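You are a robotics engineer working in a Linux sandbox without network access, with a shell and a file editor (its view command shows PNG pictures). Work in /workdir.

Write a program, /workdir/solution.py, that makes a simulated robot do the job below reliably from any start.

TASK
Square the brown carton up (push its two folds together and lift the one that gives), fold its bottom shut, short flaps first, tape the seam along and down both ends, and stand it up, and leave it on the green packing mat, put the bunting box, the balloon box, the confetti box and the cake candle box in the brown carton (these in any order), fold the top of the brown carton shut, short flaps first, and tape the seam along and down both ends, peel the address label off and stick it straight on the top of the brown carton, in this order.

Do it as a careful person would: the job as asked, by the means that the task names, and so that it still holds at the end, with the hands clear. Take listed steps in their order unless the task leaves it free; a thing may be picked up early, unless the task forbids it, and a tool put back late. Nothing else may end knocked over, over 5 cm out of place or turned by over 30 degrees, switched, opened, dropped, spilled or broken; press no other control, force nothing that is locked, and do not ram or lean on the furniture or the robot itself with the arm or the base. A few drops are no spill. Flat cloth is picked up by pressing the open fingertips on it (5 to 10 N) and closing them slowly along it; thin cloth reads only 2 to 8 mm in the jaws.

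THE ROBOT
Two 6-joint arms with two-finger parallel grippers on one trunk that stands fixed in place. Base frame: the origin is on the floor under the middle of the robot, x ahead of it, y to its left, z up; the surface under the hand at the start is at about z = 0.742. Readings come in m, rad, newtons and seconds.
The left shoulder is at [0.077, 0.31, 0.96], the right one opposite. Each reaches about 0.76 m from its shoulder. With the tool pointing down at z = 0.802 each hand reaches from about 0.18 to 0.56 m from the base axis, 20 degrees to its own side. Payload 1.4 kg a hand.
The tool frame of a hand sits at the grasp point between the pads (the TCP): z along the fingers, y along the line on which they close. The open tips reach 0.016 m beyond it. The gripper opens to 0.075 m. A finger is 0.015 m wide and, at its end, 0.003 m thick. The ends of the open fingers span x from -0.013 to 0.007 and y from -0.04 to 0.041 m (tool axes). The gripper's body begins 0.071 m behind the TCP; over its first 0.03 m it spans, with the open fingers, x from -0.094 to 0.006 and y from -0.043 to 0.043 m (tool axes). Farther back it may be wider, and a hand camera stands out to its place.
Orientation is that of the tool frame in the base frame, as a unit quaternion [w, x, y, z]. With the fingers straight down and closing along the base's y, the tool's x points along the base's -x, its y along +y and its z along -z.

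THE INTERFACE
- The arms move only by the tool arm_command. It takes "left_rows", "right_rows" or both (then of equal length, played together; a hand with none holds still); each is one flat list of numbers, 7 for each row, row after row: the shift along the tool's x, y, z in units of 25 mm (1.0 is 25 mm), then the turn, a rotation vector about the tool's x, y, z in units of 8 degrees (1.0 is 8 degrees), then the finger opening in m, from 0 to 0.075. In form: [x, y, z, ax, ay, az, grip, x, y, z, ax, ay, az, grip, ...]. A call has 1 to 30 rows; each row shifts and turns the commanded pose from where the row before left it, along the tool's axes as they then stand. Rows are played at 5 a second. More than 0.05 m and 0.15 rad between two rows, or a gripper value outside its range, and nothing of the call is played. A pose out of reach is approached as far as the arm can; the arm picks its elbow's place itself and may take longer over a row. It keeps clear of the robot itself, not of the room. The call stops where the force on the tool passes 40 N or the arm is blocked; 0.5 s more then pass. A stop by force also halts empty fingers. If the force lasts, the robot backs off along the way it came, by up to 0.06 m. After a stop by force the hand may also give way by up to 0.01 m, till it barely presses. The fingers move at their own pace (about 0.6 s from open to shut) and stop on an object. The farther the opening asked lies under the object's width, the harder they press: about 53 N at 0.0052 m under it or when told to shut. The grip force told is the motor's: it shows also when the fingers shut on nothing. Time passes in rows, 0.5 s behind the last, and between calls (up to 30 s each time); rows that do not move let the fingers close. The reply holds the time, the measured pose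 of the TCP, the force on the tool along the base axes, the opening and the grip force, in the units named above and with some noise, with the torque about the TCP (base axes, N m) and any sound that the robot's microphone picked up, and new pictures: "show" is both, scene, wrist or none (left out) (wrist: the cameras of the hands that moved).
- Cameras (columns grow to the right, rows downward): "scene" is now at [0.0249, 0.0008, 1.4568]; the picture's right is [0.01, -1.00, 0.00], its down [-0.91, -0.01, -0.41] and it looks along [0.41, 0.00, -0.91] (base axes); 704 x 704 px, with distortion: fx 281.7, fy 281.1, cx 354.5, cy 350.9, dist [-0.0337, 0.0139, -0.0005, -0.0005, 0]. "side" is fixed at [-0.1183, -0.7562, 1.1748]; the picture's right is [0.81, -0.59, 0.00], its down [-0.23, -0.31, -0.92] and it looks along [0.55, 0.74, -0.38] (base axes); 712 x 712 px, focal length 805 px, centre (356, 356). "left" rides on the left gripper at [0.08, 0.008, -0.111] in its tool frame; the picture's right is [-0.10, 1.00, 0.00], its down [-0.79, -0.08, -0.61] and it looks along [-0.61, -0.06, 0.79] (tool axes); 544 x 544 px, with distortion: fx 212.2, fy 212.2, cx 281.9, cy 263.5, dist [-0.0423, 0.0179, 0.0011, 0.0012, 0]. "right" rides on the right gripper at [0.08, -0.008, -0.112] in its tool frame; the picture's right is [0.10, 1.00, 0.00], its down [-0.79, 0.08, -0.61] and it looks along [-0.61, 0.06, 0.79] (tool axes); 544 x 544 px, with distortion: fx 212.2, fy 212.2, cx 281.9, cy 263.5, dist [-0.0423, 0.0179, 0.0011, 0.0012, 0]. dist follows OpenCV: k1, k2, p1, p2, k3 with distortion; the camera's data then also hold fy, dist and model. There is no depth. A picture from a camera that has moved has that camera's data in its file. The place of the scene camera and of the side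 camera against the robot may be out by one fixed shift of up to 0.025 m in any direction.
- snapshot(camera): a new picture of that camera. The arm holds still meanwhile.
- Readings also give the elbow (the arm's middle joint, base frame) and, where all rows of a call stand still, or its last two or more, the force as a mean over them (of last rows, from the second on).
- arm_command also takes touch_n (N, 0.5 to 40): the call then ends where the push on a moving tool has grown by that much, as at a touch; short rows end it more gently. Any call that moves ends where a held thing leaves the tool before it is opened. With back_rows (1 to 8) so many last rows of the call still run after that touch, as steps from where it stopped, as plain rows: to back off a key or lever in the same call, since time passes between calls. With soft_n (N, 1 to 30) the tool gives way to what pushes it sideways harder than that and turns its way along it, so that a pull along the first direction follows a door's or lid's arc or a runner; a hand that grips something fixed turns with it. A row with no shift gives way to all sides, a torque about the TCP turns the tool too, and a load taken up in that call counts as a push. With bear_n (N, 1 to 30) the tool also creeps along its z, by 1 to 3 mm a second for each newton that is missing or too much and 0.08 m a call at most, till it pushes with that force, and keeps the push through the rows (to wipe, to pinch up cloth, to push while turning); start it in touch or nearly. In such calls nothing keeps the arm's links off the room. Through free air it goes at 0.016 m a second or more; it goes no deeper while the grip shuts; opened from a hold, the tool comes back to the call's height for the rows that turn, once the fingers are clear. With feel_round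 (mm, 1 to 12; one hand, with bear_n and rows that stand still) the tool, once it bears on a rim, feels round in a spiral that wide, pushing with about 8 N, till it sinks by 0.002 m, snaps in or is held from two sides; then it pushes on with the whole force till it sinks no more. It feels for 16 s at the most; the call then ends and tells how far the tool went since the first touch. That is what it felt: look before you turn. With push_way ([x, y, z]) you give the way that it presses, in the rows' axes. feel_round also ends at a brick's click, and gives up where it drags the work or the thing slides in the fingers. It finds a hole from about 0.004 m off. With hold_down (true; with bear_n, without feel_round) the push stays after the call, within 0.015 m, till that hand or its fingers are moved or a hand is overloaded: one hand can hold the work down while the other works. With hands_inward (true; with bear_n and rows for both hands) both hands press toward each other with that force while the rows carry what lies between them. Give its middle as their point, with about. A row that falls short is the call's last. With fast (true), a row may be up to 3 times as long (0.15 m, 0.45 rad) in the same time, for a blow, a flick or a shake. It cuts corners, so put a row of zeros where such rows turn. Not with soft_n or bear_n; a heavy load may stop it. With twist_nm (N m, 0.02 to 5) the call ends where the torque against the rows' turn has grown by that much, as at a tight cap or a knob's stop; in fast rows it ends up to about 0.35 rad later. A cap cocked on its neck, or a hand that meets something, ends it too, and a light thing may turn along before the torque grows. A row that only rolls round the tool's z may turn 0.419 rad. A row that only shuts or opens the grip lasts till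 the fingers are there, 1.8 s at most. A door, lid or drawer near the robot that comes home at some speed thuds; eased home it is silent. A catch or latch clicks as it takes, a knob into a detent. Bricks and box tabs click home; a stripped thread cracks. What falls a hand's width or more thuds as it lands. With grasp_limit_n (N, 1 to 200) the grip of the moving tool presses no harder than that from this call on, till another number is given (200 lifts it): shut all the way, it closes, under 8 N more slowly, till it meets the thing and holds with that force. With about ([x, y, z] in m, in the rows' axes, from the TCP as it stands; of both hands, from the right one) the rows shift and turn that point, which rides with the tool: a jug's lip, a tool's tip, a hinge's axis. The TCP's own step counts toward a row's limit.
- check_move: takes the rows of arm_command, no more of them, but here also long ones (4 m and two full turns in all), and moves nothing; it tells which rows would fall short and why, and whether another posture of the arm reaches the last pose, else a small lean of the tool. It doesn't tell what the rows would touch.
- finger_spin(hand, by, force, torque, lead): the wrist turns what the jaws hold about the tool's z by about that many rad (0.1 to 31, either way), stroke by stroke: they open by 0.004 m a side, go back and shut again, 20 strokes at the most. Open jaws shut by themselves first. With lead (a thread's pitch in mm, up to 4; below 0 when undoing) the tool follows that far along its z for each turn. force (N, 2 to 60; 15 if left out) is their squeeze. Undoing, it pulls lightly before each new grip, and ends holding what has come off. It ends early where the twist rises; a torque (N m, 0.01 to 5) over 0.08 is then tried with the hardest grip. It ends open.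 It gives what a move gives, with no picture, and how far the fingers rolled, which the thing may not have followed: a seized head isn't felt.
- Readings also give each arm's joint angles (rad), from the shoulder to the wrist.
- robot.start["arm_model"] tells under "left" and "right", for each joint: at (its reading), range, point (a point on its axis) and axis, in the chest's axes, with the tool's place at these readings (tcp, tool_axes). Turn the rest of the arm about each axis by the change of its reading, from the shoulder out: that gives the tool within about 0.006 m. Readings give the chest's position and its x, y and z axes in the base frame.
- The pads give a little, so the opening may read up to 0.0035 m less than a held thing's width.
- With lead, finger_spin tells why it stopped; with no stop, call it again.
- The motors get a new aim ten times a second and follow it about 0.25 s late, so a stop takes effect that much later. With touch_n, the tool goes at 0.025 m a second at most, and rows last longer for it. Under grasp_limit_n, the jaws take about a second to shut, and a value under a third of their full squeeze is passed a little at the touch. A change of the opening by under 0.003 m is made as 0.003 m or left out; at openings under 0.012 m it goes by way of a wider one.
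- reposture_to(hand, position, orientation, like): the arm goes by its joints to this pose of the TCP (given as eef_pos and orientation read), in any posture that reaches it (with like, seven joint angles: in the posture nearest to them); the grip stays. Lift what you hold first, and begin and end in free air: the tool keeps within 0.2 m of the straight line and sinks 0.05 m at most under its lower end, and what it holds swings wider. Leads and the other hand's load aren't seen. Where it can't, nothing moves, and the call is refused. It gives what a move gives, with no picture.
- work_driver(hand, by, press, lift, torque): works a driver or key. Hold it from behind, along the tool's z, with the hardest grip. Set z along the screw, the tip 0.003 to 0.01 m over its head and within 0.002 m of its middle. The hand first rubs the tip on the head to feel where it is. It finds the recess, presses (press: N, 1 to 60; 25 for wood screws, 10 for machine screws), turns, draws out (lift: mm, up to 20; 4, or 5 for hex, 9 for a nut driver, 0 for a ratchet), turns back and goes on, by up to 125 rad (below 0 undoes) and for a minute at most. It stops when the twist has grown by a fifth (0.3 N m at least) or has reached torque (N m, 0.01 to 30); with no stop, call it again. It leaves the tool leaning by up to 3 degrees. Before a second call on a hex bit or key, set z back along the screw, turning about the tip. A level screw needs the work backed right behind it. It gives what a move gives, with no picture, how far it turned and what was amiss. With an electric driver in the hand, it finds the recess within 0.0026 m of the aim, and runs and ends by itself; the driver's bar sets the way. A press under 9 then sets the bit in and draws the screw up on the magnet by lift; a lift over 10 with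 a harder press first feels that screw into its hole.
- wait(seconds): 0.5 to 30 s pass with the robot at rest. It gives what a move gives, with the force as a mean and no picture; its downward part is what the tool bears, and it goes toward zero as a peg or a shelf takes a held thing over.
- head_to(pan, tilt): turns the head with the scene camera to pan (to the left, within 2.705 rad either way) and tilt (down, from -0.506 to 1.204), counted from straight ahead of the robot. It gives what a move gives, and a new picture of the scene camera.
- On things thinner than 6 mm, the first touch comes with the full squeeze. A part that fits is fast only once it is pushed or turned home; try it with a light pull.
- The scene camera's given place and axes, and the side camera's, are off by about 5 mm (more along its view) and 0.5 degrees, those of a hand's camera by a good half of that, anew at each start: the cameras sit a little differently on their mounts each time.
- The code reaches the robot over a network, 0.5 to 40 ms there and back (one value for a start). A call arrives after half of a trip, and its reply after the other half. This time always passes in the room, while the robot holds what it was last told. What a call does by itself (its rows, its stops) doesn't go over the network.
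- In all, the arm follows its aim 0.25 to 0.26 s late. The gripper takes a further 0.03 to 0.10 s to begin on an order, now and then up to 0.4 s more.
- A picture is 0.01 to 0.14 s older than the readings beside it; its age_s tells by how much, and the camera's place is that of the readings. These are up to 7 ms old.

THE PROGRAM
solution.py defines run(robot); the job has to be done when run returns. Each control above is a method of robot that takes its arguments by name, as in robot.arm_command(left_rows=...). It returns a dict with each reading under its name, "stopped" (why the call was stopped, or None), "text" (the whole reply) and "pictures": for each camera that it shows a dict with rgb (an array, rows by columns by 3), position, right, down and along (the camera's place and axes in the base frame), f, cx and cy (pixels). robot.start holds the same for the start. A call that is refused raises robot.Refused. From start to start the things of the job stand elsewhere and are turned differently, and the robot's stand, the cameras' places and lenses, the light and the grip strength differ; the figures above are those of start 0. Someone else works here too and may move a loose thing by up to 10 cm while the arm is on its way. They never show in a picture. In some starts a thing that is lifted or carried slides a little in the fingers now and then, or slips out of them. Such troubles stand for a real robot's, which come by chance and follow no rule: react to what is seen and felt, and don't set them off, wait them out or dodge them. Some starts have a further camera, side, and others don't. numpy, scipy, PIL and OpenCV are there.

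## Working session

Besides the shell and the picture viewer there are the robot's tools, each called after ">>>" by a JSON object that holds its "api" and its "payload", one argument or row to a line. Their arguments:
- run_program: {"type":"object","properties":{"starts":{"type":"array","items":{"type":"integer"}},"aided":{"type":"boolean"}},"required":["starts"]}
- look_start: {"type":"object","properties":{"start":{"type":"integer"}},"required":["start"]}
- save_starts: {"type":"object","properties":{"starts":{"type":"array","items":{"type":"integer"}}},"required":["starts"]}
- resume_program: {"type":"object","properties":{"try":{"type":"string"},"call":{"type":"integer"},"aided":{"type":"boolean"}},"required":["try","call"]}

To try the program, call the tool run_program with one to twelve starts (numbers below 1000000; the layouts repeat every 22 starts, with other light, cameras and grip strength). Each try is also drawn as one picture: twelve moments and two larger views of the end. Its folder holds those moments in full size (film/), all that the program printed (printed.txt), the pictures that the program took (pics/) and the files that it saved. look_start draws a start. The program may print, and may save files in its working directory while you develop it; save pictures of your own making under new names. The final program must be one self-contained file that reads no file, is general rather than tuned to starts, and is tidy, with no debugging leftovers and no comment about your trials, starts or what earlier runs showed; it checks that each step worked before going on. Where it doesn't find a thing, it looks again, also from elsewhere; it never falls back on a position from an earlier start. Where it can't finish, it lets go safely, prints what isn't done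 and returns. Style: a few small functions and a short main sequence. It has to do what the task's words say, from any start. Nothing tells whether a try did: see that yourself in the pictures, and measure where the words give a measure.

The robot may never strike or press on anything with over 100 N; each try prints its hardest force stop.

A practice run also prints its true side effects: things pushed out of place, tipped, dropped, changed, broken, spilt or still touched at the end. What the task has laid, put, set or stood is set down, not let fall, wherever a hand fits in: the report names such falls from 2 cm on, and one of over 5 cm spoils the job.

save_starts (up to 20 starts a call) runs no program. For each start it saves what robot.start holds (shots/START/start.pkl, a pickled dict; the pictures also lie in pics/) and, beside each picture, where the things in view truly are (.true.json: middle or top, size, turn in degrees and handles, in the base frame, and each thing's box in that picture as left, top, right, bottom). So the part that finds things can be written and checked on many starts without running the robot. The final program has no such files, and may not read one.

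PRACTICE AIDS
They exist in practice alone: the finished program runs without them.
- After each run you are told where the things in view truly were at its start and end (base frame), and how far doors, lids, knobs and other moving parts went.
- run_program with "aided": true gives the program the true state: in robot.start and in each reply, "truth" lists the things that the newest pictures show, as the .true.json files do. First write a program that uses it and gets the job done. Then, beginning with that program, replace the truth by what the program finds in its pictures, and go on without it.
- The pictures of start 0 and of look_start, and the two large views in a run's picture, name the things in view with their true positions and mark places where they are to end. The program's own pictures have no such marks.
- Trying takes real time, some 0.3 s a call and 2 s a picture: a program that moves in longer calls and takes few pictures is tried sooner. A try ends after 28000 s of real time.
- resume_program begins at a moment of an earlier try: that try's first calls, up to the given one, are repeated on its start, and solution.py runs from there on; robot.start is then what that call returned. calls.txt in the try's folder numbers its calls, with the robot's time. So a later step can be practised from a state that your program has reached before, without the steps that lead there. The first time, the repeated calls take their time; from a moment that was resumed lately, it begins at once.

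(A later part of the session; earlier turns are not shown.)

```bash
cd /workdir; cat src/d_plan.py src/m_job.py src/z_dev.py e41.py
```

```text
# ---------------------------------------------------------------- choosing poses

def level(yaw):
    return V(np.cos(yaw), np.sin(yaw), 0)


def bearing(d):
    return np.arctan2(d[1], d[0])


def lean(yaw, pitch, camera=0):
    """Tool axes: fingers toward yaw and pitch below level; the camera under them (0), left (90) or right (-90)."""
    z, left = level(yaw * DEG) * np.cos(pitch * DEG) - Z * np.sin(pitch * DEG), level((yaw + 90) * DEG)
    return frame(z, cross(left, z) * np.cos(camera * DEG) + left * np.sin(camera * DEG))


def tips(p, R, opening=0.0):
    """The pose that has the middle of the fingertips at p."""
    return p - R[:, 2] * TIP, R, opening


def low_tip(p, R, opening):
    """The pose that has the lower finger's tip at p."""
    return tips(p + R[:, 1] * np.sign(R[2, 1]) * (opening / 2 + 0.0015), R, opening)


def apart(a, b):
    return (np.linalg.norm(a[:, None, :3] - b[None, :, :3], axis=2) - a[:, None, 3] - b[None, :, 3]).min()


def room_at(hand, pose, blocks, other=None):
    """The room that a pose leaves to the joints' limits and to the things around (m, roughly); about -1 where the robot won't aim."""
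    room = joints_for(hand.side, *pose[:2])[1]
    if room < 0.03:
        return room - 1
    body = hand.body(pose)
    own = min(0.15 * room, PLINTH.clearance(body), 1.0 if other is None else apart(body, other))
    if own < 0.035 or len(pose) > 3:
        aim = hand.command(pose)
        aimed = balls(hand.side, aim)
        spare = min(0.15 * joints_for(hand.side, *aim)[1], PLINTH.clearance(aimed))
        if spare < 0.001:
            return spare - 1
        own = min(own, spare + 0.005, 1.0 if other is None else apart(aimed, other) + 0.005)
    return min(own, TABLE.clearance(body[10:]) + 0.004, *[block.clearance(body) for block in blocks])


def margin(hand, path, blocks=(), other=None, floor=-1.0):
    least = 1.0
    for n, pose in enumerate(path):
        least = min(least, room_at(hand, pose, blocks, None if other is None else other[min(n, len(other) - 1)]))
        if least < floor:
            break
    return least


def overhead(hand, x=0.36, y=0.42):
    return V(x, y * hand.s, 1.2), lean(-20 * hand.s, 25), 0.0


def route(hand, goal, blocks, other):
    """The poses by which to swing to the goal so that the way is short and keeps clear."""
    nodes, grip = [hand.pose, goal[:2]], goal[2]
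    for p, R in nodes[:2]:
        back, out = -0.05 * R[:, 2], 0.08 * hand.s * Y
        nodes += [(p + step, R) for step in (0.05 * Z, 0.12 * Z, 0.2 * Z, back, back + 0.08 * Z, out + 0.08 * Z, out + 0.16 * Z)]
    nodes += [parked(hand), (V(0.33, 0.3 * hand.s, 1.06), lean(0, 55)), (V(0.3, 0.45 * hand.s, 0.98), lean(0, 55)),
              overhead(hand)[:2], overhead(hand, 0.44, 0.08)[:2]]
    nodes = nodes[:2] + [node for node in nodes[2:] if hand.room(node) > 0.05]
    ends = min(room_at(hand, (*nodes[0], hand.grip), blocks, other), room_at(hand, goal, blocks, other), 0.003)
    queue, done = [(0.0, 0, (0,), True)], set()
    while queue:
        cost, last, way, checked = heapq.heappop(queue)
        if last in done:
            continue
        if not checked:
            rooms = np.array([room_at(hand, (*pose, grip), blocks, other) for pose in sweep(hand.side, nodes[way[-2]], nodes[last], 0.6)])
            if rooms.min() > ends - 0.006:
                heapq.heappush(queue, (cost + (np.maximum(0, 0.03 - rooms) ** 2).sum() * 4000, last, way, True))
        elif last == 1:
            return [nodes[n] for n in way[1:-1]]
        else:
            done.add(last)
            for n in set(range(len(nodes))) - done:
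                heapq.heappush(queue, (cost + 0.3 + 5 * gap(nodes[last], nodes[n]), n, way + (n,), False))
    raise Failed(f"the {hand.side} hand finds no free way")


def choose(hand, options, blocks=(), other=None, enough=0.025):
    """The first of these paths that leaves enough room, or else the one that leaves most."""
    best, most = None, -np.inf
    for path in options:
        room = margin(hand, path, blocks, other, most)
        if room > most:
            best, most = path, room
        if most >= enough:
            break
    best and most<0.004 and say('   choose', hand.side, '%.3f' % most, best[0][1][:, 2], best[0][1][:, 0], why(hand,best,blocks,other) if most<0.015 else '')  # DEV
    if most < -0.01:
        raise Failed(f"there is no room for the {hand.side} hand")
    return best


def bodies(hand, path):
    return [hand.body(pose) for pose in path]


def leanings(hand, p, pitches=(60, 50, 70, 40), turns=(0, 20, -20, 40, -40)):
    """Easy tool axes for touching the point p from above."""
    ahead = bearing(p - shoulder(hand.side)) / DEG
    return [lean(ahead - hand.s * turn, pitch) for turn in turns for pitch in pitches]


def raised(pose, height):
    return (pose[0] + height * Z, *pose[1:])


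def pushing(pose, force):
    return (*pose[:3], force)


def backed(pose, distance, opening=None):
    return pose[0] - pose[1][:, 2] * distance, pose[1], pose[2] if opening is None else opening


def choose_hand(rig, ways, blocks, hands, enough=0.025):
    """The hand, and the path of those that ways offers for it, that leave most room."""
    offers = []
    for hand in hands:
        with contextlib.suppress(Failed):
            path = choose(hand, ways(hand), blocks, enough=enough)
            offers.append((min(margin(hand, path, blocks), enough) - 0.01 * gap(hand.pose, path[0]), hand, path))
    if not offers:
        raise Failed("neither hand has room")
    return max(offers, key=lambda offer: offer[0])[1:]


def park(rig, hand, carton):
    if gap(hand.pose, parked(hand)) > 0.03:
        try:
            rig.travel(hand, (*parked(hand), hand.grip), carton.blocks())
        except Failed:
            hand.astray = True
    if hand.astray:
        rig.reset(hand, parked(hand))


def set_down(rig, hand, pose, blocks):
    """Bring what the hand holds down to this pose, let go of it and rise."""
    rig.travel(hand, (*raised(pose, 0.06)[:2], 0.0), blocks)
    rig.settle({hand: raised(pose, 0.06)[:2]}, within=0.002)
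    rig.move({hand: [raised(pose, 0.006)[:2]]}, speed=0.07)
    hand.hold()
    rig.move({hand: [pose[:2]]}, speed=0.04, rest=1)
    rig.grip(hand, pose[2])
    rig.move({hand: [raised(pose, 0.06)]}, speed=0.1)


def withdraw(rig, carton):
    """Get both hands out of whatever went wrong: what one still holds goes back to where it lay."""
    for hand in sorted(rig.hands, key=lambda hand: hand.source is not None):
        with contextlib.suppress(Failed):
            holding = hand.source is not None and hand.opening > 0.012 and hand.squeeze > 4
            if not holding:
                hand.hold()
            if gap(hand.pose, parked(hand)) > 0.03:
                pose, hand.trim = (*hand.pose, 0.0 if holding else min(OPEN, hand.opening + 0.015)), np.zeros(3)
                rig.move({hand: [pose]}, speed=0.05, rest=2)
                rig.move({hand: max(([backed(pose, 0.05)], [raised(pose, 0.06)], [raised(backed(pose, 0.03), 0.03)]),
                                    key=lambda path: margin(hand, path, carton.blocks()))}, speed=0.06)
            if holding:
                set_down(rig, hand, hand.source, carton.blocks())


# ---------------------------------------------------------------- the job
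# Each stage looks at the carton as last seen, does the one step that is due and returns the carton as it should then be.
# When nothing is left to do, it returns None.

def gun_rest(rig):
    """Where the gun lies between its uses, so that the right hand can take it for taping."""
    return lying_gun(V(np.clip(rig.mat[0] - 0.025, 0.47, 0.53), min(-0.38, rig.mat[1] - 0.33), TABLE_TOP + 0.025), -85 * DEG)


def gun_at(rig, goal, within, turn):
    gun = thing(rig, "gun")
    return np.linalg.norm(gun.p - goal.p) < within and abs(wrap(bearing(gun.R[:, 0]) - bearing(goal.R[:, 0]))) < turn


def thing(rig, name):
    views = other_views(rig)
    while name not in rig.things:
        view = next(views, None)
        if view is None:
            raise Failed(f"the {name} doesn't show")
        follow_things(rig, view)
    return rig.things[name]


def hand_for(rig, name):
    return rig.left if thing(rig, name).p[1] > rig.mat[1] else rig.right


def make_room(rig, carton):
    """Move the boxes out of the way of the carton and the gun."""
    low, high = min(rig.mat[1] - 0.31, -0.26), max(rig.mat[1] + 0.25, 0.24)
    reserved = [Block(V(0.5, (low + high) / 2, TABLE_TOP), np.eye(3), V(0.4, (high - low) / 2, 0.04)), gun_rest(rig)]
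    for name in sorted(set(BOXES) - set(rig.stowed), key=lambda name: -abs(thing(rig, name).p[1])):
        if not lies_well(rig, hand_for(rig, name), name, rig.things[name], reserved):
            return set_aside(rig, carton, hand_for(rig, name), name, reserved)
    return None


def square_up(rig, carton):
    if carton.skew > 68 * DEG:
        return None
    if carton.flaps["back", BOTTOM] > (-26 if rig.troubled and carton.skew < 20 * DEG else -15) * DEG:
        return raise_flap(rig, carton)
    y, angle = (0.075, 88 * DEG) if carton.skew < 23 * DEG else (-0.02, 143 * DEG)
    goal = carton.but(p=V(np.clip(rig.mat[0] - 0.04, 0.48, 0.52), rig.mat[1] + y, carton.p[2]), R=LYING)
    if carton.like(goal, 0.012, 4 * DEG):
        return fold_walls(rig, carton, angle)
    turn = rotvec(LYING @ carton.R.T)
    return shift(rig, carton, goal if np.linalg.norm(turn) < 55 * DEG else goal.placed(goal.middle, rot(turn / 2) @ carton.R))


def closing_place(rig, carton, end):
    """The carton standing with this end up, where both hands and the gun reach all round it."""
    if end == BOTTOM:
        x = np.clip(rig.mat[0] - 0.11, 0.465, 0.475)
        middle = V(x, -0.055 - (x - 0.465), MAT_TOP + TALL / 2 + FLAP)
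    else:
        x = np.clip(rig.mat[0] - 0.052, 0.46, 0.495)
        middle = V(x, np.clip(rig.mat[1] - 0.092, -0.05, 0.008 - 1.3 * max(x - 0.47, 0)), MAT_TOP + (TALL + BOARD) / 2)
    R = standing(105 * DEG, BOTTOM) if end == BOTTOM else rot(15 * DEG * Z) @ rot(np.pi * Y) @ standing(90 * DEG, BOTTOM)
    return carton.but(skew=90 * DEG).placed(middle, R).but(skew=carton.skew)


def splayed(carton):
    return max(carton.flaps[name, carton.upper] for name in (carton.near, carton.far)) < -4 * DEG


def seal(rig, carton, end):
    """Shut the long flaps and run one more strip over them."""
    carton = fold_long(rig, carton)
    park(rig, rig.right, carton)
    rig.strips[end], rig.whole_strip = rig.strips[end] + 1, False
    return tape(rig, see(rig, carton, carton), AIMS[(rig.strips[end] - 1) % len(AIMS)])


def close(rig, carton, end):
    """Fold this end shut, short flaps first, and tape it."""
    if carton.shut(end) and (rig.whole_strip or rig.strips[end] >= len(AIMS)) and shows_tape(head_view(rig), carton):
        return None
    if not gun_at(rig, gun_rest(rig), 0.02, 8 * DEG):
        return move_gun(rig, carton, gun_rest(rig))
    goal = closing_place(rig, carton, end)
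    if abs(carton.R[2, 1]) < 0.5:
        return upend(rig, carton, goal)
    if carton.shut(end):
        if not carton.like(goal, 0.018):
            return carry(rig, carton, goal)
        return seal(rig, carton.folded(carton.near, 45 * DEG).folded(carton.far, 45 * DEG), end)
    if rig.troubled and carton.flaps[carton.facing(carton.seam), end] < 15 * DEG and not splayed(carton):
        return spread(rig, carton)
    if not carton.like(goal, 0.007 if rig.troubled else 0.018):
        return slide(rig, carton, goal)
    for name, least, fold in ((carton.facing(-carton.seam), 50, fold_right), (carton.facing(carton.seam), 50, fold_left), (carton.near, 25, tuck)):
        if carton.flaps[name, end] < least * DEG:
            return fold(rig, carton)
    return seal(rig, carton, end)


def loading_place(rig, carton):
    return carton.placed(V(np.clip(rig.mat[0] - 0.07, 0.445, 0.472), 0, MAT_TOP + (TALL + BOARD) / 2), rot(np.pi * Y) @ standing(90 * DEG, BOTTOM))


def stand_up(rig, carton):
    if carton.R[2, 1] > 0.5:
        return None
    if carton.R[2, 1] > -0.5:
        return upend(rig, carton, loading_place(rig, carton))
    middle = V(*closing_place(rig, carton, BOTTOM).middle[:2] + (0.042, 0.03), MAT_TOP + WIDE / 2 + BOARD)
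    return lay_over(rig, carton, carton.placed(middle, rot(np.pi / 2 * Y) @ standing(90 * DEG, BOTTOM)))


def fill(rig, carton):
    """Each hand lays its two boxes in the carton's other half, the first in the far row."""
    waiting = [name for name in BOXES if name not in rig.stowed]
    if not waiting:
        return None
    if not carton.like(loading_place(rig, carton), 0.007 if rig.troubled else 0.015, 5 * DEG):
        return slide(rig, carton, loading_place(rig, carton))
    if not rig.stowed and not splayed(carton):
        return spread(rig, carton)
    hand = hand_for(rig, waiting[0])
    if rig.troubled and (moved := make_room(rig, carton)):
        return moved
    return stow(rig, carton, hand, waiting[0], 1 if len(waiting) % 2 == 0 else -1)


def label(rig, carton):
    if not carton.like(closing_place(rig, carton, TOP), 0.02, 8 * DEG):
        return carry(rig, carton, closing_place(rig, carton, TOP))
    view, waiting = head_view(rig), label_on(thing(rig, "feeder"))
    if shows_label(view, label_spot(carton)):
        return None
    if not shows_label(view, waiting):
        raise Failed("the label doesn't show")
    return put_label(rig, carton, waiting)


def put_gun_back(rig, carton):
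    return None if gun_at(rig, rig.gun_home, 0.02, 10 * DEG) else move_gun(rig, carton, rig.gun_home)


STAGES = {"making room": (make_room, 9),
          "squaring the carton up": (square_up, 14),
          "closing and taping its bottom": (lambda rig, carton: close(rig, carton, BOTTOM), 14),
          "standing it up on the mat": (stand_up, 5),
          "putting the boxes in": (fill, 14),
          "closing and taping its top": (lambda rig, carton: close(rig, carton, TOP), 13),
          "sticking the label on": (label, 5),
          "putting the gun back": (put_gun_back, 4)}


def work(rig, stage, steps):
    """Do the stage step by step, looking after each what has come of it."""
    for _ in range(steps):
        step_log(rig, stage)  # DEV
        before = rig.carton
        try:
            expected, rig.troubled = stage(rig, before), False
        except Failed as trouble:
            print(f"{trouble}: looking again")
            say('!! trouble', trouble, [f.name for f in traceback.extract_tb(trouble.__traceback__)][1:])  # DEV
            expected, rig.troubled = rig.carton, True
            withdraw(rig, expected)
        if expected is None:
            return
        for hand in rig.hands:
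            park(rig, hand, expected)
        see(rig, expected, before)
    raise Failed("too many tries")


def run(robot):
    rig, undone = Rig(robot), list(STAGES)
    try:
        survey(rig)
        while undone:
            work(rig, *STAGES[undone[0]])
            del undone[0]
    except Failed as trouble:
        print(f"Stopped, because {trouble}. Not done: {'; '.join(undone)}.")
        if rig.carton:
            withdraw(rig, rig.carton)


# ================================================================ dev harness
import pickle, os, sys, json, traceback, time
np.set_printoptions(precision=3, suppress=True, linewidth=170)
LOG = open('log.txt', 'w'); DRY = False; HOOK = None
def say(*a):
    LOG.write(" ".join(map(str,a))+"\n"); LOG.flush()
TRACE=open('trace.txt','w')
def trace(n,name,k,r):
    fs=[f.name for f in traceback.extract_stack()[:-2] if f.name not in ('g','call','play','move','work','experiment','run','<lambda>','<module>') and 'solution' in f.filename][-3:]
    out='%d %.0fs %s %s'%(n,r.get('clock',0),'/'.join(fs),name if name!='arm_command' else 'rows%d'%(len(k.get('left_rows') or k.get('right_rows'))//7))
    if name=='snapshot': out+=' '+k['camera']
    for h in ('left','right'):
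        if h+'_rows' in k and 'RIG' in globals():
            hand=getattr(RIG,h); hand.read(r); p,R=hand.pose
            out+=' | %s tip %s f %s o %.4f'%(h[0].upper(),((p+R[:,2]*TIP)*1000).round().astype(int),hand.force.round().astype(int),hand.opening)
    if 'right_rows' in k and RIG.right.weight>1 and RIG.carton:
        c=RIG.carton; b=RIG.right.body(RIG.right.pose); d=b[-4:-2,:3].mean(0)-c.top; n=b[-17,:3]-b[-13,:3]
        out+=' roller s %.0f x %.0f z %.0f rise %.0f tq %.2f'%(d@c.seam*1000,d@cross(c.seam,Z)*1000,d[2]*1000,np.arctan2(n[2],n@c.seam)/DEG,RIG.right.torque@cross(c.seam,Z)); a=unit(b[-3,:3]-b[-4,:3]); a*=np.sign(a[0]); out+=' tilt %.1f yaw %.1f'%(np.arcsin(a[2])/DEG,np.arcsin(a@c.seam)/DEG)
    out+=' '+' '.join(l for l in r.get('text','').split('\n') if l.startswith('heard'))
    TRACE.write(out+'\n'); TRACE.flush()
class Counted:
    def __init__(s, robot, n=0): s.r = robot; s.Refused = getattr(robot,'Refused',ValueError); s.n = n; s.start = robot.start; s.truth = {}; s.note(robot.start)
    def note(s, r):
        s.now = {t['name']: t for t in r.get('truth', [])}
        s.truth.update(s.now)
    def __getattr__(s, name):
        f = getattr(s.r, name)
        def g(**k):
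            r = f(**k); s.n += 1; s.note(r)
            trace(s.n,name,k,r)
            if r.get('stopped'): say('   [%d] stop:' % s.n, str(r['stopped'])[:150])
            for line in r.get('text', '').split('\n'):
                if not line.startswith(('heard: rip','left_', 'right_', 'clock', 'chest', 'head', 'left joints', 'right joints', 'stopped in', 'stops so', 'taken')) and line: say('   [%d] text:' % s.n, line[:200])
            return r
        return g
class Packer(pickle.Pickler):
    def persistent_id(s,o):
        return (type(o).__name__,o.__dict__) if globals().get(type(o).__name__) is type(o) and hasattr(o,'__dict__') else None
class Unpacker(pickle.Unpickler):
    def persistent_load(s,k):
        o=globals()[k[0]].__new__(globals()[k[0]]); o.__dict__.update(k[1]); return o
def checkpoint(rig, name, **state):
    robot, reply = rig.robot, rig.reply; rig.robot = rig.reply = None
    f=open(f'cp_{name}.pkl', 'wb'); Packer(f,4).dump(dict(n=robot.n, truth=robot.truth, rig={k: v for k, v in rig.__dict__.items() if k not in ('left', 'right', 'hands')}, hands=[h.__dict__ for h in rig.hands], state=state)); f.close()
    rig.robot, rig.reply = robot, reply; say('== cp', name, 'call', robot.n)
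def restore(robot, path):
    d = Unpacker(open(path, 'rb')).load(); c = Counted(robot, d['n']); c.truth = {**d['truth'], **c.truth}
    rig = Rig.__new__(Rig); rig.things={}; rig.__dict__.update(d['rig']); rig.robot, rig.reply = c, robot.start
    rig.hands = [Hand.__new__(Hand) for _ in range(2)]
    for h, s in zip(rig.hands, d['hands']): h.trim=np.zeros(3); h.astray=False; h.hold(); h.__dict__.update(s)
    rig.left, rig.right = rig.hands
    globals()['RIG'] = rig
    return rig, d['state']
TELL=True
def tell(rig, tag='', cams=None, names=None, T=None):
    if cams is None and not TELL: return
    T = dict(T or {})
    if cams is None: cams=('side','scene') if rig.side else ('scene',)
    for c in cams:
        rig.call('snapshot', camera=c); T.update(rig.robot.now)
    out = []
    for n, t in T.items():
        if 'now' in t: out.append(n[13:].replace(' flap', '').replace('bottom', 'B').replace('top', 'T') + '=%.0f' % t['now'])
        elif n in (names or ('brown carton',)): out.append('%s %s y%s t%s' % (n, t.get('centre'), t.get('yaw'), t.get('tilt')))
    out = [o.replace('brown carton','C').replace('front ','f').replace('back ','b').replace('left ','l').replace('right ','r') for o in out if not o.endswith(('=0','=-0')) and not o.startswith('back wall')]
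    say('[%d]' % rig.robot.n, *([tag, 'L', rig.left.pose[0], rig.left.force.round(0), 'R', rig.right.pose[0], rig.right.force.round(0)] if tag else []), ' '.join(sorted(out)))
    return T
def run(robot):
    try: experiment(robot)
    except KeyboardInterrupt: say('enough')
    except Exception: say(traceback.format_exc()); _print('EXC')
def tip(p,Rm,g=0.0): return (p-Rm[:,2]*TIP,Rm,g)
def flat(T):
    c=T['brown carton']; C=V(*c['centre'][:2],0.742); a=c['yaw']*DEG; u=V(np.cos(a),np.sin(a),0); return C,u,np.cross(Z,u)
def stiff(rig,h):
    q0=joints_for(h.side,*h.aim)[0]; q1=joints_for(h.side,*h.reading)[0]; p,_,P,A=chain(h.side,q1); J=np.vstack([np.cross(A,p-P).T,A.T])
    say('     ',h.side,'dq',q1-q0,'tau',(J.T@np.r_[h.force,rig.reply[h.side+'_wrist_torque']]).round(2))
def chk(h,pose,tag=''):
    b=balls(h.side,pose[:2],pose[2] if len(pose)>2 else 0); say('   chk',tag,h.side,'room %.2f plinth %.3f table %.3f'%(h.room(pose[:2]),PLINTH.clearance(b),TABLE.clearance(b[4:])))
def fresh(robot):
    rig=Rig(Counted(robot)); globals()['RIG']=rig; return rig
def low(p,Rm,g=0.075):
    "pose that puts the lower finger's tip at p"
    up=Rm[:,1]*np.sign(Rm[2,1]); return (p-Rm[:,2]*TIP+up*(g/2+0.0015),Rm,g)
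def campose(at, target, up):
    "tool pose that puts the hand camera at `at`, with `target` in the free upper part of the picture; `up`: where tool x points"
    d=unit(target-at); R=frame(d,up)@rot(Y*12*DEG); return at-R@CAMERA,R
def merit(h,pose,blocks=()):
    b=balls(h.side,pose[:2],pose[2] if len(pose)>2 else 0)
    return min(h.room(pose[:2])*0.1,PLINTH.clearance(b),TABLE.clearance(b[4:]),*[k.clearance(b) for k in blocks])
def bestview(h,at,target,other=None,blocks=()):
    d=unit(target-at); e=unit(np.cross(d,V(0.3,0.2,1))); out=[]
    ob=balls(other.side,other.pose,other.opening) if other else None
    for a in np.arange(0,360,15)*DEG:
        for t in (-5,0,5):
            R=frame(d,rot(d*a)@e)@rot(Y*t*DEG); pose=(at-R@CAMERA,R,0.075); m=merit(h,pose,blocks)
            if other:
                b=balls(h.side,pose[:2],0.075); m=min(m,(np.linalg.norm(b[:,None,:3]-ob[None,:,:3],axis=2)-b[:,None,3]-ob[None,:,3]).min())
            out.append((m,pose))
    m,pose=max(out,key=lambda o:o[0]); say('   view merit %.3f'%m,pose[0]); return pose if m>0.005 else None
def truth_blocks(T,gun=None):
    out=[]
    for n,t in T.items():
        if n.endswith(' box') or n in ('label feeder','red tape gun'): out.append(Block(t['centre'],rot(Z*t['yaw']*DEG),V(*t['size'])/2))
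    if gun and 'red tape gun' not in T: out.append(Block(V(gun[0],gun[1],0.769),rot(Z*gun[2]*DEG),V(0.307,0.125,0.058)/2))
    return out
def angles(T): return {n[13:].replace(' flap','').replace('bottom','B').replace('top','T'):t['now'] for n,t in T.items() if 'now' in t}
def true_carton(rig,guess=None,cams=('side','scene'),tag='see',T=None):
    if DRY: return guess
    T=tell(rig,tag,cams,None,T); old=rig.robot.truth; c=guess.but() if guess else None
    if c is None:
        C,u,v=flat(old); c=Carton(C+BOARD*Z,np.column_stack([u,v,Z]))
    for n,t in T.items():
        w=n.split()
        if 'now' not in t: continue
        if w[3]=='wall': c.skew=(180-t['now'] if w[2]=='back' else t['now'])*DEG
        else: c.flaps[w[2],1 if w[3]=='top' else -1]=t['now']*DEG
    def res(x):
        k=c.but(p=c.p+x[:3],R=rot(x[3:])@c.R); out=[]
        for n,t in T.items():
            w=n.split()
            if n=='brown carton': out+=[*(k.wall('front').p-t['centre'])]
            elif 'now' in t: out+=[*((k.wall(w[2]) if w[3]=='wall' else k.flap(w[2],1 if w[3]=='top' else -1)).p-t['centre'])]
        return np.r_[out,x*1e-4]
    f=least_squares(res,np.zeros(6)); x=f.x
    if abs(f.fun).max()>0.002: say('   true_carton misfit %.4f'%abs(f.fun).max())
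    return c.but(p=c.p+x[:3],R=rot(x[3:])@c.R)
def flatten(c):
    "the same carton with its axes snapped to the level"
    k=np.argmax(abs(c.R[2])); n=c.R[:,k]*np.sign(c.R[2,k]); ax=np.cross(n,Z)
    return c.placed(c.middle,rot(ax)@c.R)
def why(hand,path,blocks,other=None):
    out=[]
    for n,pose in enumerate(path):
        q,r=joints_for(hand.side,*pose[:2]); m=np.minimum(q-LOW,HIGH-q); out.append((0.15*r if r>=0.03 else r-1,n,'reach' if r<m.min()-1e-9 else 'J%d'%(m.argmin()+1)))
        if r<0.03: continue
        b=hand.body(pose)
        for k,blk,bb,e in [('plinth',PLINTH,b,0),('table',TABLE,b[10:],0.004)]+[('blk%d'%i,x,b,0) for i,x in enumerate(blocks)]:
            cl=[blk.clearance(x[None]) for x in bb]; out.append((min(cl)+e,n,'%s/ball%d'%(k,np.argmin(cl)+len(b)-len(bb))))
        if other is not None: out.append((apart(b,other[min(n,len(other)-1)]),n,'other'))
    seen=set(); res=[]
    for v,n,k in sorted(out):
        if k.split('/')[0] not in seen and len(res)<3 and v<0.03: seen.add(k.split('/')[0]); res.append('%s@%d %.3f'%(k,n,v))
    return ', '.join(res)

_play=Rig.play; CHUNK=0; GUNTRUTH=0
def play(rig,tracks,**o):
    n=max(len(t) for t in tracks.values())
    if not CHUNK or rig.right.weight<1 or rig.right not in tracks or rig.stage!='tape' or np.linalg.norm((rig.right.body(rig.right.pose)[-3,:3]-rig.carton.top)*(1,1,2))>0.21: return _play(rig,tracks,**o)
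    for k in range(0,n,CHUNK):
        _play(rig,{h:t[k:k+CHUNK] for h,t in tracks.items() if t[k:k+CHUNK]},**o)
        if GUNTRUTH:
            rig.call('snapshot',camera='scene'); t=rig.robot.now.get('red tape gun')
            if t: TRACE.write('   true gun %s\n'%{k:v for k,v in t.items() if k not in ('name','box','size')})
Rig.play=play
_move=Rig.move; STEP=0
def move(rig,paths,**o):
    n=max(len(p) for p in paths.values())
    if not STEP or n<8 or DRY: return _move(rig,paths,**o)
    for k in range(0,n,STEP):
        r=_move(rig,{h:p[k:k+STEP] for h,p in paths.items() if p[k:k+STEP]},**o); tell(rig,'step%d'%k)
        if r: return r
Rig.move=move
RESUME=[]; UNTIL=99; STEPS=999
#CFG
SEES=[]; WRIST=[]; _print=print
def print(*a): say('PRINT',*a)
def errs(a,b):
    k=loose_flaps(b)
    return 'd %s yaw %.1f skew %.1f flaps %s'%(((a.middle-b.middle)*1000).round().astype(int),rotvec(a.R@b.R.T)[2]/DEG,(a.skew-b.skew)/DEG,[round((a.flaps[f]-b.flaps[f])/DEG) for f in k])
def pack(shot): return {**shot,'rgb':cv2.imencode('.png',shot['rgb'])[1]}
def seen_log(rig,view,votes,guess,before,fit):
    shot=rig.reply['pictures']['scene']; T=dict(rig.robot.now); m=misfit(view,votes,fit)
    if not T:
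        if rig.side: rig.call('snapshot',camera='side')
        say('[%d] fit'%rig.robot.n,fit.middle,'%.0f'%(bearing(fit.seam)/DEG),'skew %.0f'%(fit.skew/DEG),[round(fit.flaps[f]/DEG) for f in loose_flaps(fit)],'misfit %.3f'%m,'| guess',errs(guess,fit)); return
    true=flatten(true_carton(rig,fit,('side',) if rig.side else (),'',T)); true=true.but(p=true.p+rig.off)
    SEES.append(dict(stage=rig.stage,n=rig.robot.n,shot=pack(shot),err=rig.head_error,balls=np.vstack([h.body(h.pose) for h in rig.hands]),guess=vars(guess),true=vars(true),before=vars(before or guess),
        drawings=rig.drawings,mat=rig.mat,things={k:(b.p,b.R,b.half) for k,b in rig.things.items()},T=T,off=rig.off))
    say('     guess',errs(guess,true),'| fit',errs(fit,true),'misfit %.3f'%m)
def wrist_log(rig,hand,name,share):
    t=rig.robot.truth.get('red tape gun' if name=='gun' else name); b=rig.things[name]
    say('   wrist',name,'%.2f'%share,t and name in rig.robot.now and ((b.p-rig.off-t['centre'])*1000).round())
def gun_log(rig,c,aside):
    if not rig.robot.truth: return
    rig.call('snapshot',camera='scene'); T=dict(rig.robot.now)
    if rig.side: rig.call('snapshot',camera='side'); T.update(rig.robot.now)
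    t=T.get('red tape gun'); k=rig.robot.truth['brown carton']
    if not t: return
    aw=level(k['yaw']*DEG+np.pi/2)[:2]; aw*=np.sign(aw[0]); mid=V(*k['centre'][:2]); mid=mid+0.07675*aw*np.sign((c.middle[:2]-mid)@aw)
    a,b=(t['centre'][:2]-mid)@aw,(t['handles'][0][:2]-mid)@aw; x=(roller_of(rig.right)-c.top)@cross(c.seam,Z)
    say('   gun: aim %.0f read %.0f true centre %.0f handle %.0f roller~%.0f f %.0f'%(aside*1000,x*1000,a*1000,b*1000,(a+1.4*(a-b))*1000,rig.right.force[2]+4))
def step_log(rig,stage):
    global STEPS
    rig.count+=1; checkpoint(rig,'%02d'%rig.count,k=rig.k); STEPS-=1
    if STEPS<0: raise KeyboardInterrupt
def spy(name):
    f=globals()[name]
    def g(rig,*a,**k):
        say('>',name,*[x for x in a if isinstance(x,str)]); rig.stage=name; return f(rig,*a,**k)
    globals()[name]=g
for n in 'set_aside raise_flap shift fold_walls move_gun upend slide spread fold_right fold_left tuck fold_long tape lay_over stow put_label'.split(): spy(n)
def experiment(robot):
    if RESUME and robot.start['clock']>0:
        def clock(path):
            d,f=os.path.split(path); n=Unpacker(open(path,'rb')).load()['n']; return [float(l.split()[1]) for l in open(d+'/calls.txt') if l.split()[0]==str(n)][0]
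        path=min(RESUME,key=lambda p:abs(clock(p)-robot.start['clock'])); say('resume',path)
        rig,st=restore(robot,path)
        vars(rig).setdefault('heard',set()); vars(rig).setdefault('strips',{BOTTOM:0,TOP:0}); vars(rig).setdefault('whole_strip',True)
        if 'also_brown' in vars(rig): rig.drawings=on_board(head_view(rig).cam,cv2.erode(vars(rig).pop('also_brown').astype(np.uint8),np.ones((3,3)))>0,rig.things['board'])
        k0=st['k']; rig.count-=1
    else:
        rig=fresh(robot); rig.side='side' in robot.start['pictures']; survey(rig); k0=0; T=rig.robot.truth; rig.off=np.zeros(3); rig.count=-1
        if T: rig.off=(rig.mat-T['green packing mat']['top'])*(1,1,0); say('frame off',rig.off,'side',rig.side)
    try:
        for rig.k,(what,(stage,n)) in list(enumerate(STAGES.items()))[k0:UNTIL]: work(rig,stage,n)
        say('DONE'); _print('DONE')
    finally: pickle.dump(SEES,open('sees.pkl','wb'))
```

```bash
cd /workdir; cat src/e_carton.py src/g_handle.py src/h_square.py
```

```text
# ---------------------------------------------------------------- the carton

LONG, WIDE, TALL, BOARD, FLAP = 0.21, 0.15, 0.101, 0.0035, 0.076
WALLS = ("front", "right", "back", "left")
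BOTTOM, TOP = -1, 1
LYING = np.column_stack([-Y, X, Z])


class Carton:
    """The carton: the middle of its front wall's inside, its axes (along, bottom to top, front to back) and its folds."""

    def __init__(self, p, R, skew=2 * DEG, flaps=None):
        self.p, self.R, self.skew = np.asarray(p, float), R, skew
        self.flaps = flaps or {(wall, end): 0.0 for wall in WALLS for end in (BOTTOM, TOP)}

    def but(self, **changes):
        other = copy.copy(self)
        other.flaps = dict(self.flaps)
        vars(other).update(changes)
        return other

    def spot(self, u, v, w):
        return self.p + self.R @ V(u, v, w)

    @property
    def middle(self):
        return self.spot(WIDE / 2 * np.cos(self.skew), 0, WIDE / 2 * np.sin(self.skew))

    @property
    def top(self):
        return self.middle + (TALL + BOARD) / 2 * Z

    def placed(self, middle, R):
        return self.but(p=middle - R @ self.R.T @ (self.middle - self.p), R=R)

    def wall(self, name):
        """The wall as a block: its x runs round the carton, its z points inward."""
        side, k = WIDE * V(np.cos(self.skew), 0, np.sin(self.skew)), WALLS.index(name)
        corners = [-X * LONG / 2, X * LONG / 2, X * LONG / 2 + side, -X * LONG / 2 + side]
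        a, b = corners[k], corners[(k + 1) % 4]
        along = unit(b - a)
        inward = cross(along, Y)
        return Block(self.spot(*((a + b) / 2 - inward * BOARD / 2)), self.R @ np.column_stack([along, Y, inward]),
                     V(np.linalg.norm(b - a) / 2, TALL / 2 - BOARD * (k % 2), BOARD / 2))

    def facing(self, way):
        return min(WALLS, key=lambda name: self.wall(name).R[:, 2] @ way)

    @property
    def seam(self):
        """The way along the carton that leads to the robot's left."""
        return self.R[:, 0] * np.sign(self.R[1, 0])

    @property
    def near(self):
        return self.facing(cross(Z, self.seam))

    @property
    def far(self):
        return self.facing(cross(self.seam, Z))

    def folded(self, name, angle):
        return self.but(flaps={**self.flaps, (name, self.upper): angle})

    def shut(self, end):
        return min(self.flaps[wall, end] for wall in WALLS) > 78 * DEG

    @property
    def rigid(self):
        """Whether shut flaps at one end keep it square."""
        return self.shut(BOTTOM) or self.shut(TOP)

    def like(self, other, within, turn=6 * DEG):
        return np.linalg.norm((self.p - other.p)[:2]) < within and np.linalg.norm(rotvec(self.R @ other.R.T)) < turn

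    @property
    def upper(self):
        return TOP if self.R[2, 1] > 0 else BOTTOM

    def on_flap(self, name, end, angle=None):
        """The middle of the flap's crease, the way to its free edge, and the way that it folds."""
        wall, angle = self.wall(name), self.flaps[name, end] if angle is None else angle
        out, inward = wall.R[:, 1] * end, wall.R[:, 2]
        return (wall.p + out * wall.half[1], out * np.cos(angle) + inward * np.sin(angle),
                inward * np.cos(angle) - out * np.sin(angle))

    def flap(self, name, end):
        crease, out, inward = self.on_flap(name, end)
        return Block(crease + out * FLAP / 2, np.column_stack([cross(out, inward), out, inward]),
                     V(self.wall(name).half[0] - 0.003, FLAP / 2, BOARD / 2))

    def blocks(self):
        return [self.wall(name) for name in WALLS] + [self.flap(*key) for key in self.flaps]


# ---------------------------------------------------------------- handling the carton by a flap

def turning(carton, goal, angle, height):
    """The steps by which the carton is lifted, turned by angle about its length and set down like goal."""
    rest = rotvec(goal.R @ (rot(carton.seam * angle) @ carton.R).T)
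    last = min(height, goal.middle[2] + 0.025)
    return [carton, *[carton.placed(V(*(carton.middle + (goal.middle - carton.middle) * t)[:2], np.interp(t, (0.7, 1), (height, last))),
                                    rot(rest * t) @ rot(carton.seam * angle * t) @ carton.R)
                      for t in np.linspace(0, 1, int(abs(angle) / 0.39) + 4)], goal]


def take_flap(rig, steps, name, end, hands, grips, dip=0.0):
    """Pinch a long flap so that the hand can go through the steps; grips offers where along it, how far out and how slanting.

    With dip, the hand comes turned ahead by that much about the crease."""
    first, flaps = steps[0], [step.flap(name, end) for step in steps]
    crease, out, inward = first.on_flap(name, end)

    def ways(hand):
        for (along, radius, swing), side in product(grips(hand), (1, -1)):
            z = -out * np.cos(swing * DEG) - hand.s * first.seam * np.sin(swing * DEG)
            p, R = crease + out * radius + first.seam * along, frame(z, cross(inward, z) * side)
            poses = [(flap.p + flap.R @ flaps[0].R.T @ (p - flaps[0].p), flap.R @ flaps[0].R.T @ R, 0.0) for flap in flaps]
            poses[0], opening = (p, rot(cross(inward, out) * dip) @ R, 0.0), 0.03 + 0.04 * dip
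            yield [backed(poses[0], 0.05, opening), backed(poses[0], 0, opening), *poses, backed(poses[-1], 0.045, 0.03)]

    hand, path = choose_hand(rig, ways, list(rig.things.values()), hands)
    park(rig, rig.other(hand), first)
    rig.travel(hand, path[0], first.blocks())
    confirm(rig, first)
    rig.move({hand: path[1:2]}, speed=0.1)
    if not 0.001 < rig.grip(hand, 0.0, grasp_limit_n=35) < 0.0055:
        raise Failed("the fingers missed the flap")
    return hand, path[2:]


def lead(rig, hand, path):
    """Go through the path with the pinched flap, and let go."""
    rig.move({hand: path[:-1]}, speed=0.08, turn=0.4, rest=1)
    rig.grip(hand, 0.03)
    rig.move({hand: path[-1:]}, speed=0.1)


def take_near_flap(rig, steps, hands):
    carton = steps[0]
    return take_flap(rig, steps, carton.near, carton.upper, hands,
                     lambda hand: [(hand.s * 0.05, 0.058, swing) for swing in (45, 35, 55)])


def slide(rig, carton, goal):
    """Draw the standing carton to goal by its near flap."""
    lead(rig, *take_near_flap(rig, turning(carton, goal, 0, carton.middle[2] + 0.003), rig.hands))
    return goal


# ---------------------------------------------------------------- squaring the carton up

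def raise_flap(rig, carton):
    """Slip a fingertip between the two layers and bend the upper flap up, to bare the lower one."""
    u, v, _ = carton.R.T
    yaw, things = bearing(v) / DEG, list(rig.things.values())

    def lift(R):
        arc = [pushing(low_tip(carton.spot(0.085, -0.0365 - FLAP * np.cos(a), 0.003 + FLAP * np.sin(a)), R, OPEN),
                       5 * (np.cos(a) * Z + np.sin(a) * v) * (a > 0)) for a in np.linspace(0, 60, 7) * DEG]
        return [low_tip(carton.spot(0.085, along, 0.003), R, OPEN) for along in (-0.137, -0.12)] + arc

    def plan(hand, holder):
        path = choose(hand, [lift(lean(yaw - hand.s * turn, pitch, camera * hand.s)) for camera in (90, -90) for pitch in (38, 32, 45)
                             for turn in (10, 0, 20, -10, 30, -20, 40, 50, 60, 70)], things, enough=0.02)
        holds = [[tips(carton.spot(0.09 - holder.s * 0.055, -0.02, 0.01), R)]
                 for R in leanings(holder, carton.middle, turns=(20, 40, 60, 0, 80), pitches=(60, 50, 45))]
        return hand, path, holder, choose(holder, [way * len(path) for way in holds], things, bodies(hand, path), enough=0.015)[0]

    hands = rig.hands[::-1] if yaw > -15 else rig.hands
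    try:
        hand, path, holder, hold = plan(*hands)
    except Failed:
        hand, path, holder, hold = plan(*hands[::-1])
    rig.travel(holder, raised(hold, 0.03), carton.blocks())
    rig.travel(hand, raised(path[0], 0.03), carton.blocks())
    confirm(rig, carton)
    rig.move({holder: [hold, pushing(hold, -16 * Z)], hand: [raised(path[0], 0.008)]}, speed=0.08)
    for height in (0, 0.0016, -0.0016, 0.0032):
        rig.settle({hand: raised(path[0], height)}, within=0.0007)
        rig.move({hand: [raised(path[1], height)]}, speed=0.03, rest=1)
        if hand.force @ v > -7:
            break
    else:
        raise Failed("the fingertip finds no gap under the flap")
    rig.move({hand: [raised(pose, height) for pose in path[2:]]}, speed=0.07, rest=1)
    rig.move({hand: [(path[-1][0] - 0.04 * v + 0.02 * Z, *path[-1][1:3])], holder: [hold, raised(hold, 0.06)]}, speed=0.1)
    return carton.but(flaps={**carton.flaps, ("back", BOTTOM): -32 * DEG})


def shift(rig, carton, goal):
    """Draw the lying carton over the mat, by its raised flap, to lie like goal."""
    along, flap = np.clip((carton.middle - carton.wall("back").p) @ carton.seam, -0.05, 0.05), ("back", BOTTOM)
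    bent = {**carton.flaps, flap: min(carton.flaps[flap], -42 * DEG)}
    steps = turning(carton.but(flaps=bent), goal.but(flaps=bent), 0, carton.middle[2] + 0.012)
    lead(rig, *take_flap(rig, [carton, *steps[1:]], *flap, rig.hands, lambda hand: [(along, 0.056, swing) for swing in (0, 20, -20, 40, -40, 60, -60)],
                         carton.flaps[flap] - bent[flap]))
    return goal


def upend(rig, carton, goal):
    """Stand the lying carton up like goal, by the upper one of the flaps that point toward the robot."""
    name, steps = carton.facing(Z), turning(carton, goal, 90 * DEG, rig.mat[2] + 0.17)
    dip = max(0.0, carton.flaps[name, goal.upper] + 28 * DEG)
    lead(rig, *take_flap(rig, steps[:1] + steps[1 + int(dip / 0.2):], name, goal.upper, rig.hands,
                         lambda hand: [(hand.s * (LONG / 2 - 0.02), 0.045, swing) for swing in (80, 65, 95, 50) if dip < 0.15]
                         + [(hand.s * along, 0.058, swing) for along in (0.03, 0) for swing in (45, 55, 35)], dip))
    return goal


def fold_walls(rig, carton, angle):
    """Hold the lower layer down, push the free fold toward the other and lift it along its arc up to angle."""
    left, right = rig.hands
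    (u, v, _), things = carton.R.T, list(rig.things.values())
    flat = carton.skew < 20 * DEG
    pins = [tips(carton.spot(0.074 if flat else -0.035, -0.098, 0.001), lean(bearing(v) / DEG - turn, 38, 90))
            for turn in ((15, 10, 20) if flat else (5, 15, 25))]
    before, pin = choose(left, [[backed(pin, 0.055), pin] for pin in pins], things, enough=0.015)

    def on_wall(a, R, off=0.0):
        along, out = u * np.cos(a) + Z * np.sin(a), u * np.sin(a) - Z * np.cos(a)
        return tips(carton.spot(LONG / 2, 0, 0) + along * 0.135 + out * (0.006 + off), R)

    def arc(R):
        angles = np.linspace(max(carton.skew, 8 * DEG), angle, 12)
        start = [tips(carton.spot(0.275, 0, -0.0005), R), pushing(tips(carton.spot(0.249, 0, -0.0005), R), -4 * u)]
        if not flat:
            start = [raised(on_wall(carton.skew, R, 0.01), -0.0)] * 2
            start[0] = (start[0][0] + 0.04 * u, R, 0.0)
        return start + [pushing(on_wall(a, R), 3.5 * (Z * np.cos(a) - u * np.sin(a))) for a in angles]

    path = choose(right, [arc(rot(Z * turn * DEG) @ frame(-Z * np.sin(pitch * DEG) - u * np.cos(pitch * DEG), -v))
                          for pitch in ((50, 45) if flat else (35, 40)) for turn in (0, -20, -40)], things, bodies(left, [pin]))
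    rig.travel(right, raised(path[0], 0.02), carton.blocks())
    rig.travel(left, before, carton.blocks())
    rig.move({left: [raised(pin, 0.005), pin, pushing(pin, -15 * Z + 3 * v)]}, speed=0.08)
    rig.settle({right: path[0]})
    rig.move({right: path[1:]}, speed=0.07, rest=1)
    tell(rig, 'folded')  # DEV
    back = np.linspace(angle, max(angle - 72 * DEG, 15 * DEG), 7)
    rig.move({right: [on_wall(a, path[0][1]) for a in back] + [(on_wall(back[-1], path[0][1])[0] + 0.05 * u, path[0][1])]}, speed=0.1)
    rig.move({left: [pin, raised(pin, 0.005), before]}, speed=0.1)
    return carton.but(skew=angle - 57 * DEG)


def squeeze(rig, steps, spot):
    """Take the carton through the steps between two fingertips that press on its end walls, at this spot from its middle."""
    carton, things = steps[0], list(rig.things.values())

    def pressing(hand, share, turn, pitch):
        way = []
        for step in steps:
            inward = -hand.s * step.seam
            p = step.middle + step.R @ carton.R.T @ spot - inward * (LONG / 2 + BOARD + 0.002)
            z = lean(bearing(inward) / DEG + np.clip(hand.s * turn + share * (90 - bearing(step.seam) / DEG), -45, 45), pitch)[:, 2]
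            way.append(pushing(tips(p, frame(z, hand.s * unit(cross(z, inward)) - 0.5 * inward)), 13 * inward + 0.5 * Z))
        return [(way[0][0] - 0.03 * unit(way[0][3]), *way[0][1:3]), *way, (way[-1][0] - 0.03 * unit(way[-1][3]), *way[-1][1:3])]

    def along(first, last, **options):
        rig.move({hand: path[first:last] for hand, path in paths.items()}, speed=0.05, **options)
        if max(hand.force @ unit(path[last - 1][3]) for hand, path in paths.items()) > -5:
            raise Failed("the carton isn't between the hands")

    paths = {hand: choose(hand, [pressing(hand, *way) for way in product((0, 0.5, 1), (22, 28, 16), (25, 32, 45))], things) for hand in rig.hands}
    for hand in rig.hands:
        rig.travel(hand, paths[hand][0], carton.blocks())
    rig.settle({hand: path[0] for hand, path in paths.items()}, within=0.002)
    confirm(rig, carton)
    rig.move({hand: [path[1][:3]] for hand, path in paths.items()}, speed=0.05)
    along(1, 2, rest=1)
    tell(rig, 'squeezed')  # DEV
    along(2, 3, rest=3)
    tell(rig, 'hanging')  # DEV
    along(3, len(steps) + 1, rest=1)
    tell(rig, 'down')  # DEV
    rig.move({hand: [path[-2][:3], path[-1]] for hand, path in paths.items()}, speed=0.05)
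    return steps[-1]


def carry(rig, carton, goal):
    """Move the shut carton to stand like goal."""
    return squeeze(rig, turning(carton, goal, 0, carton.middle[2] + 0.003), 0.015 * Z)


def lay_over(rig, carton, goal):
    """Lay the carton, which stands on its open flaps, on its far wall like goal.

    Held near its upper near edge, it hangs aslant, and comes down on that wall."""
    edge = goal.flap(goal.facing(-Z), TOP)
    edge = edge.p + edge.R[:, 1] * FLAP / 2
    steps = [goal.placed(edge + rot(-a * goal.seam) @ (goal.middle - edge) + lift * Z, rot(-a * goal.seam) @ goal.R)
             for a, lift in zip(V(40, 40, 30, 20, 10, 0) * DEG, (0.015, 0, 0, 0, 0, 0))]
    return squeeze(rig, [carton, *steps], 0.048 * cross(Z, carton.seam) + 0.027 * Z)
```

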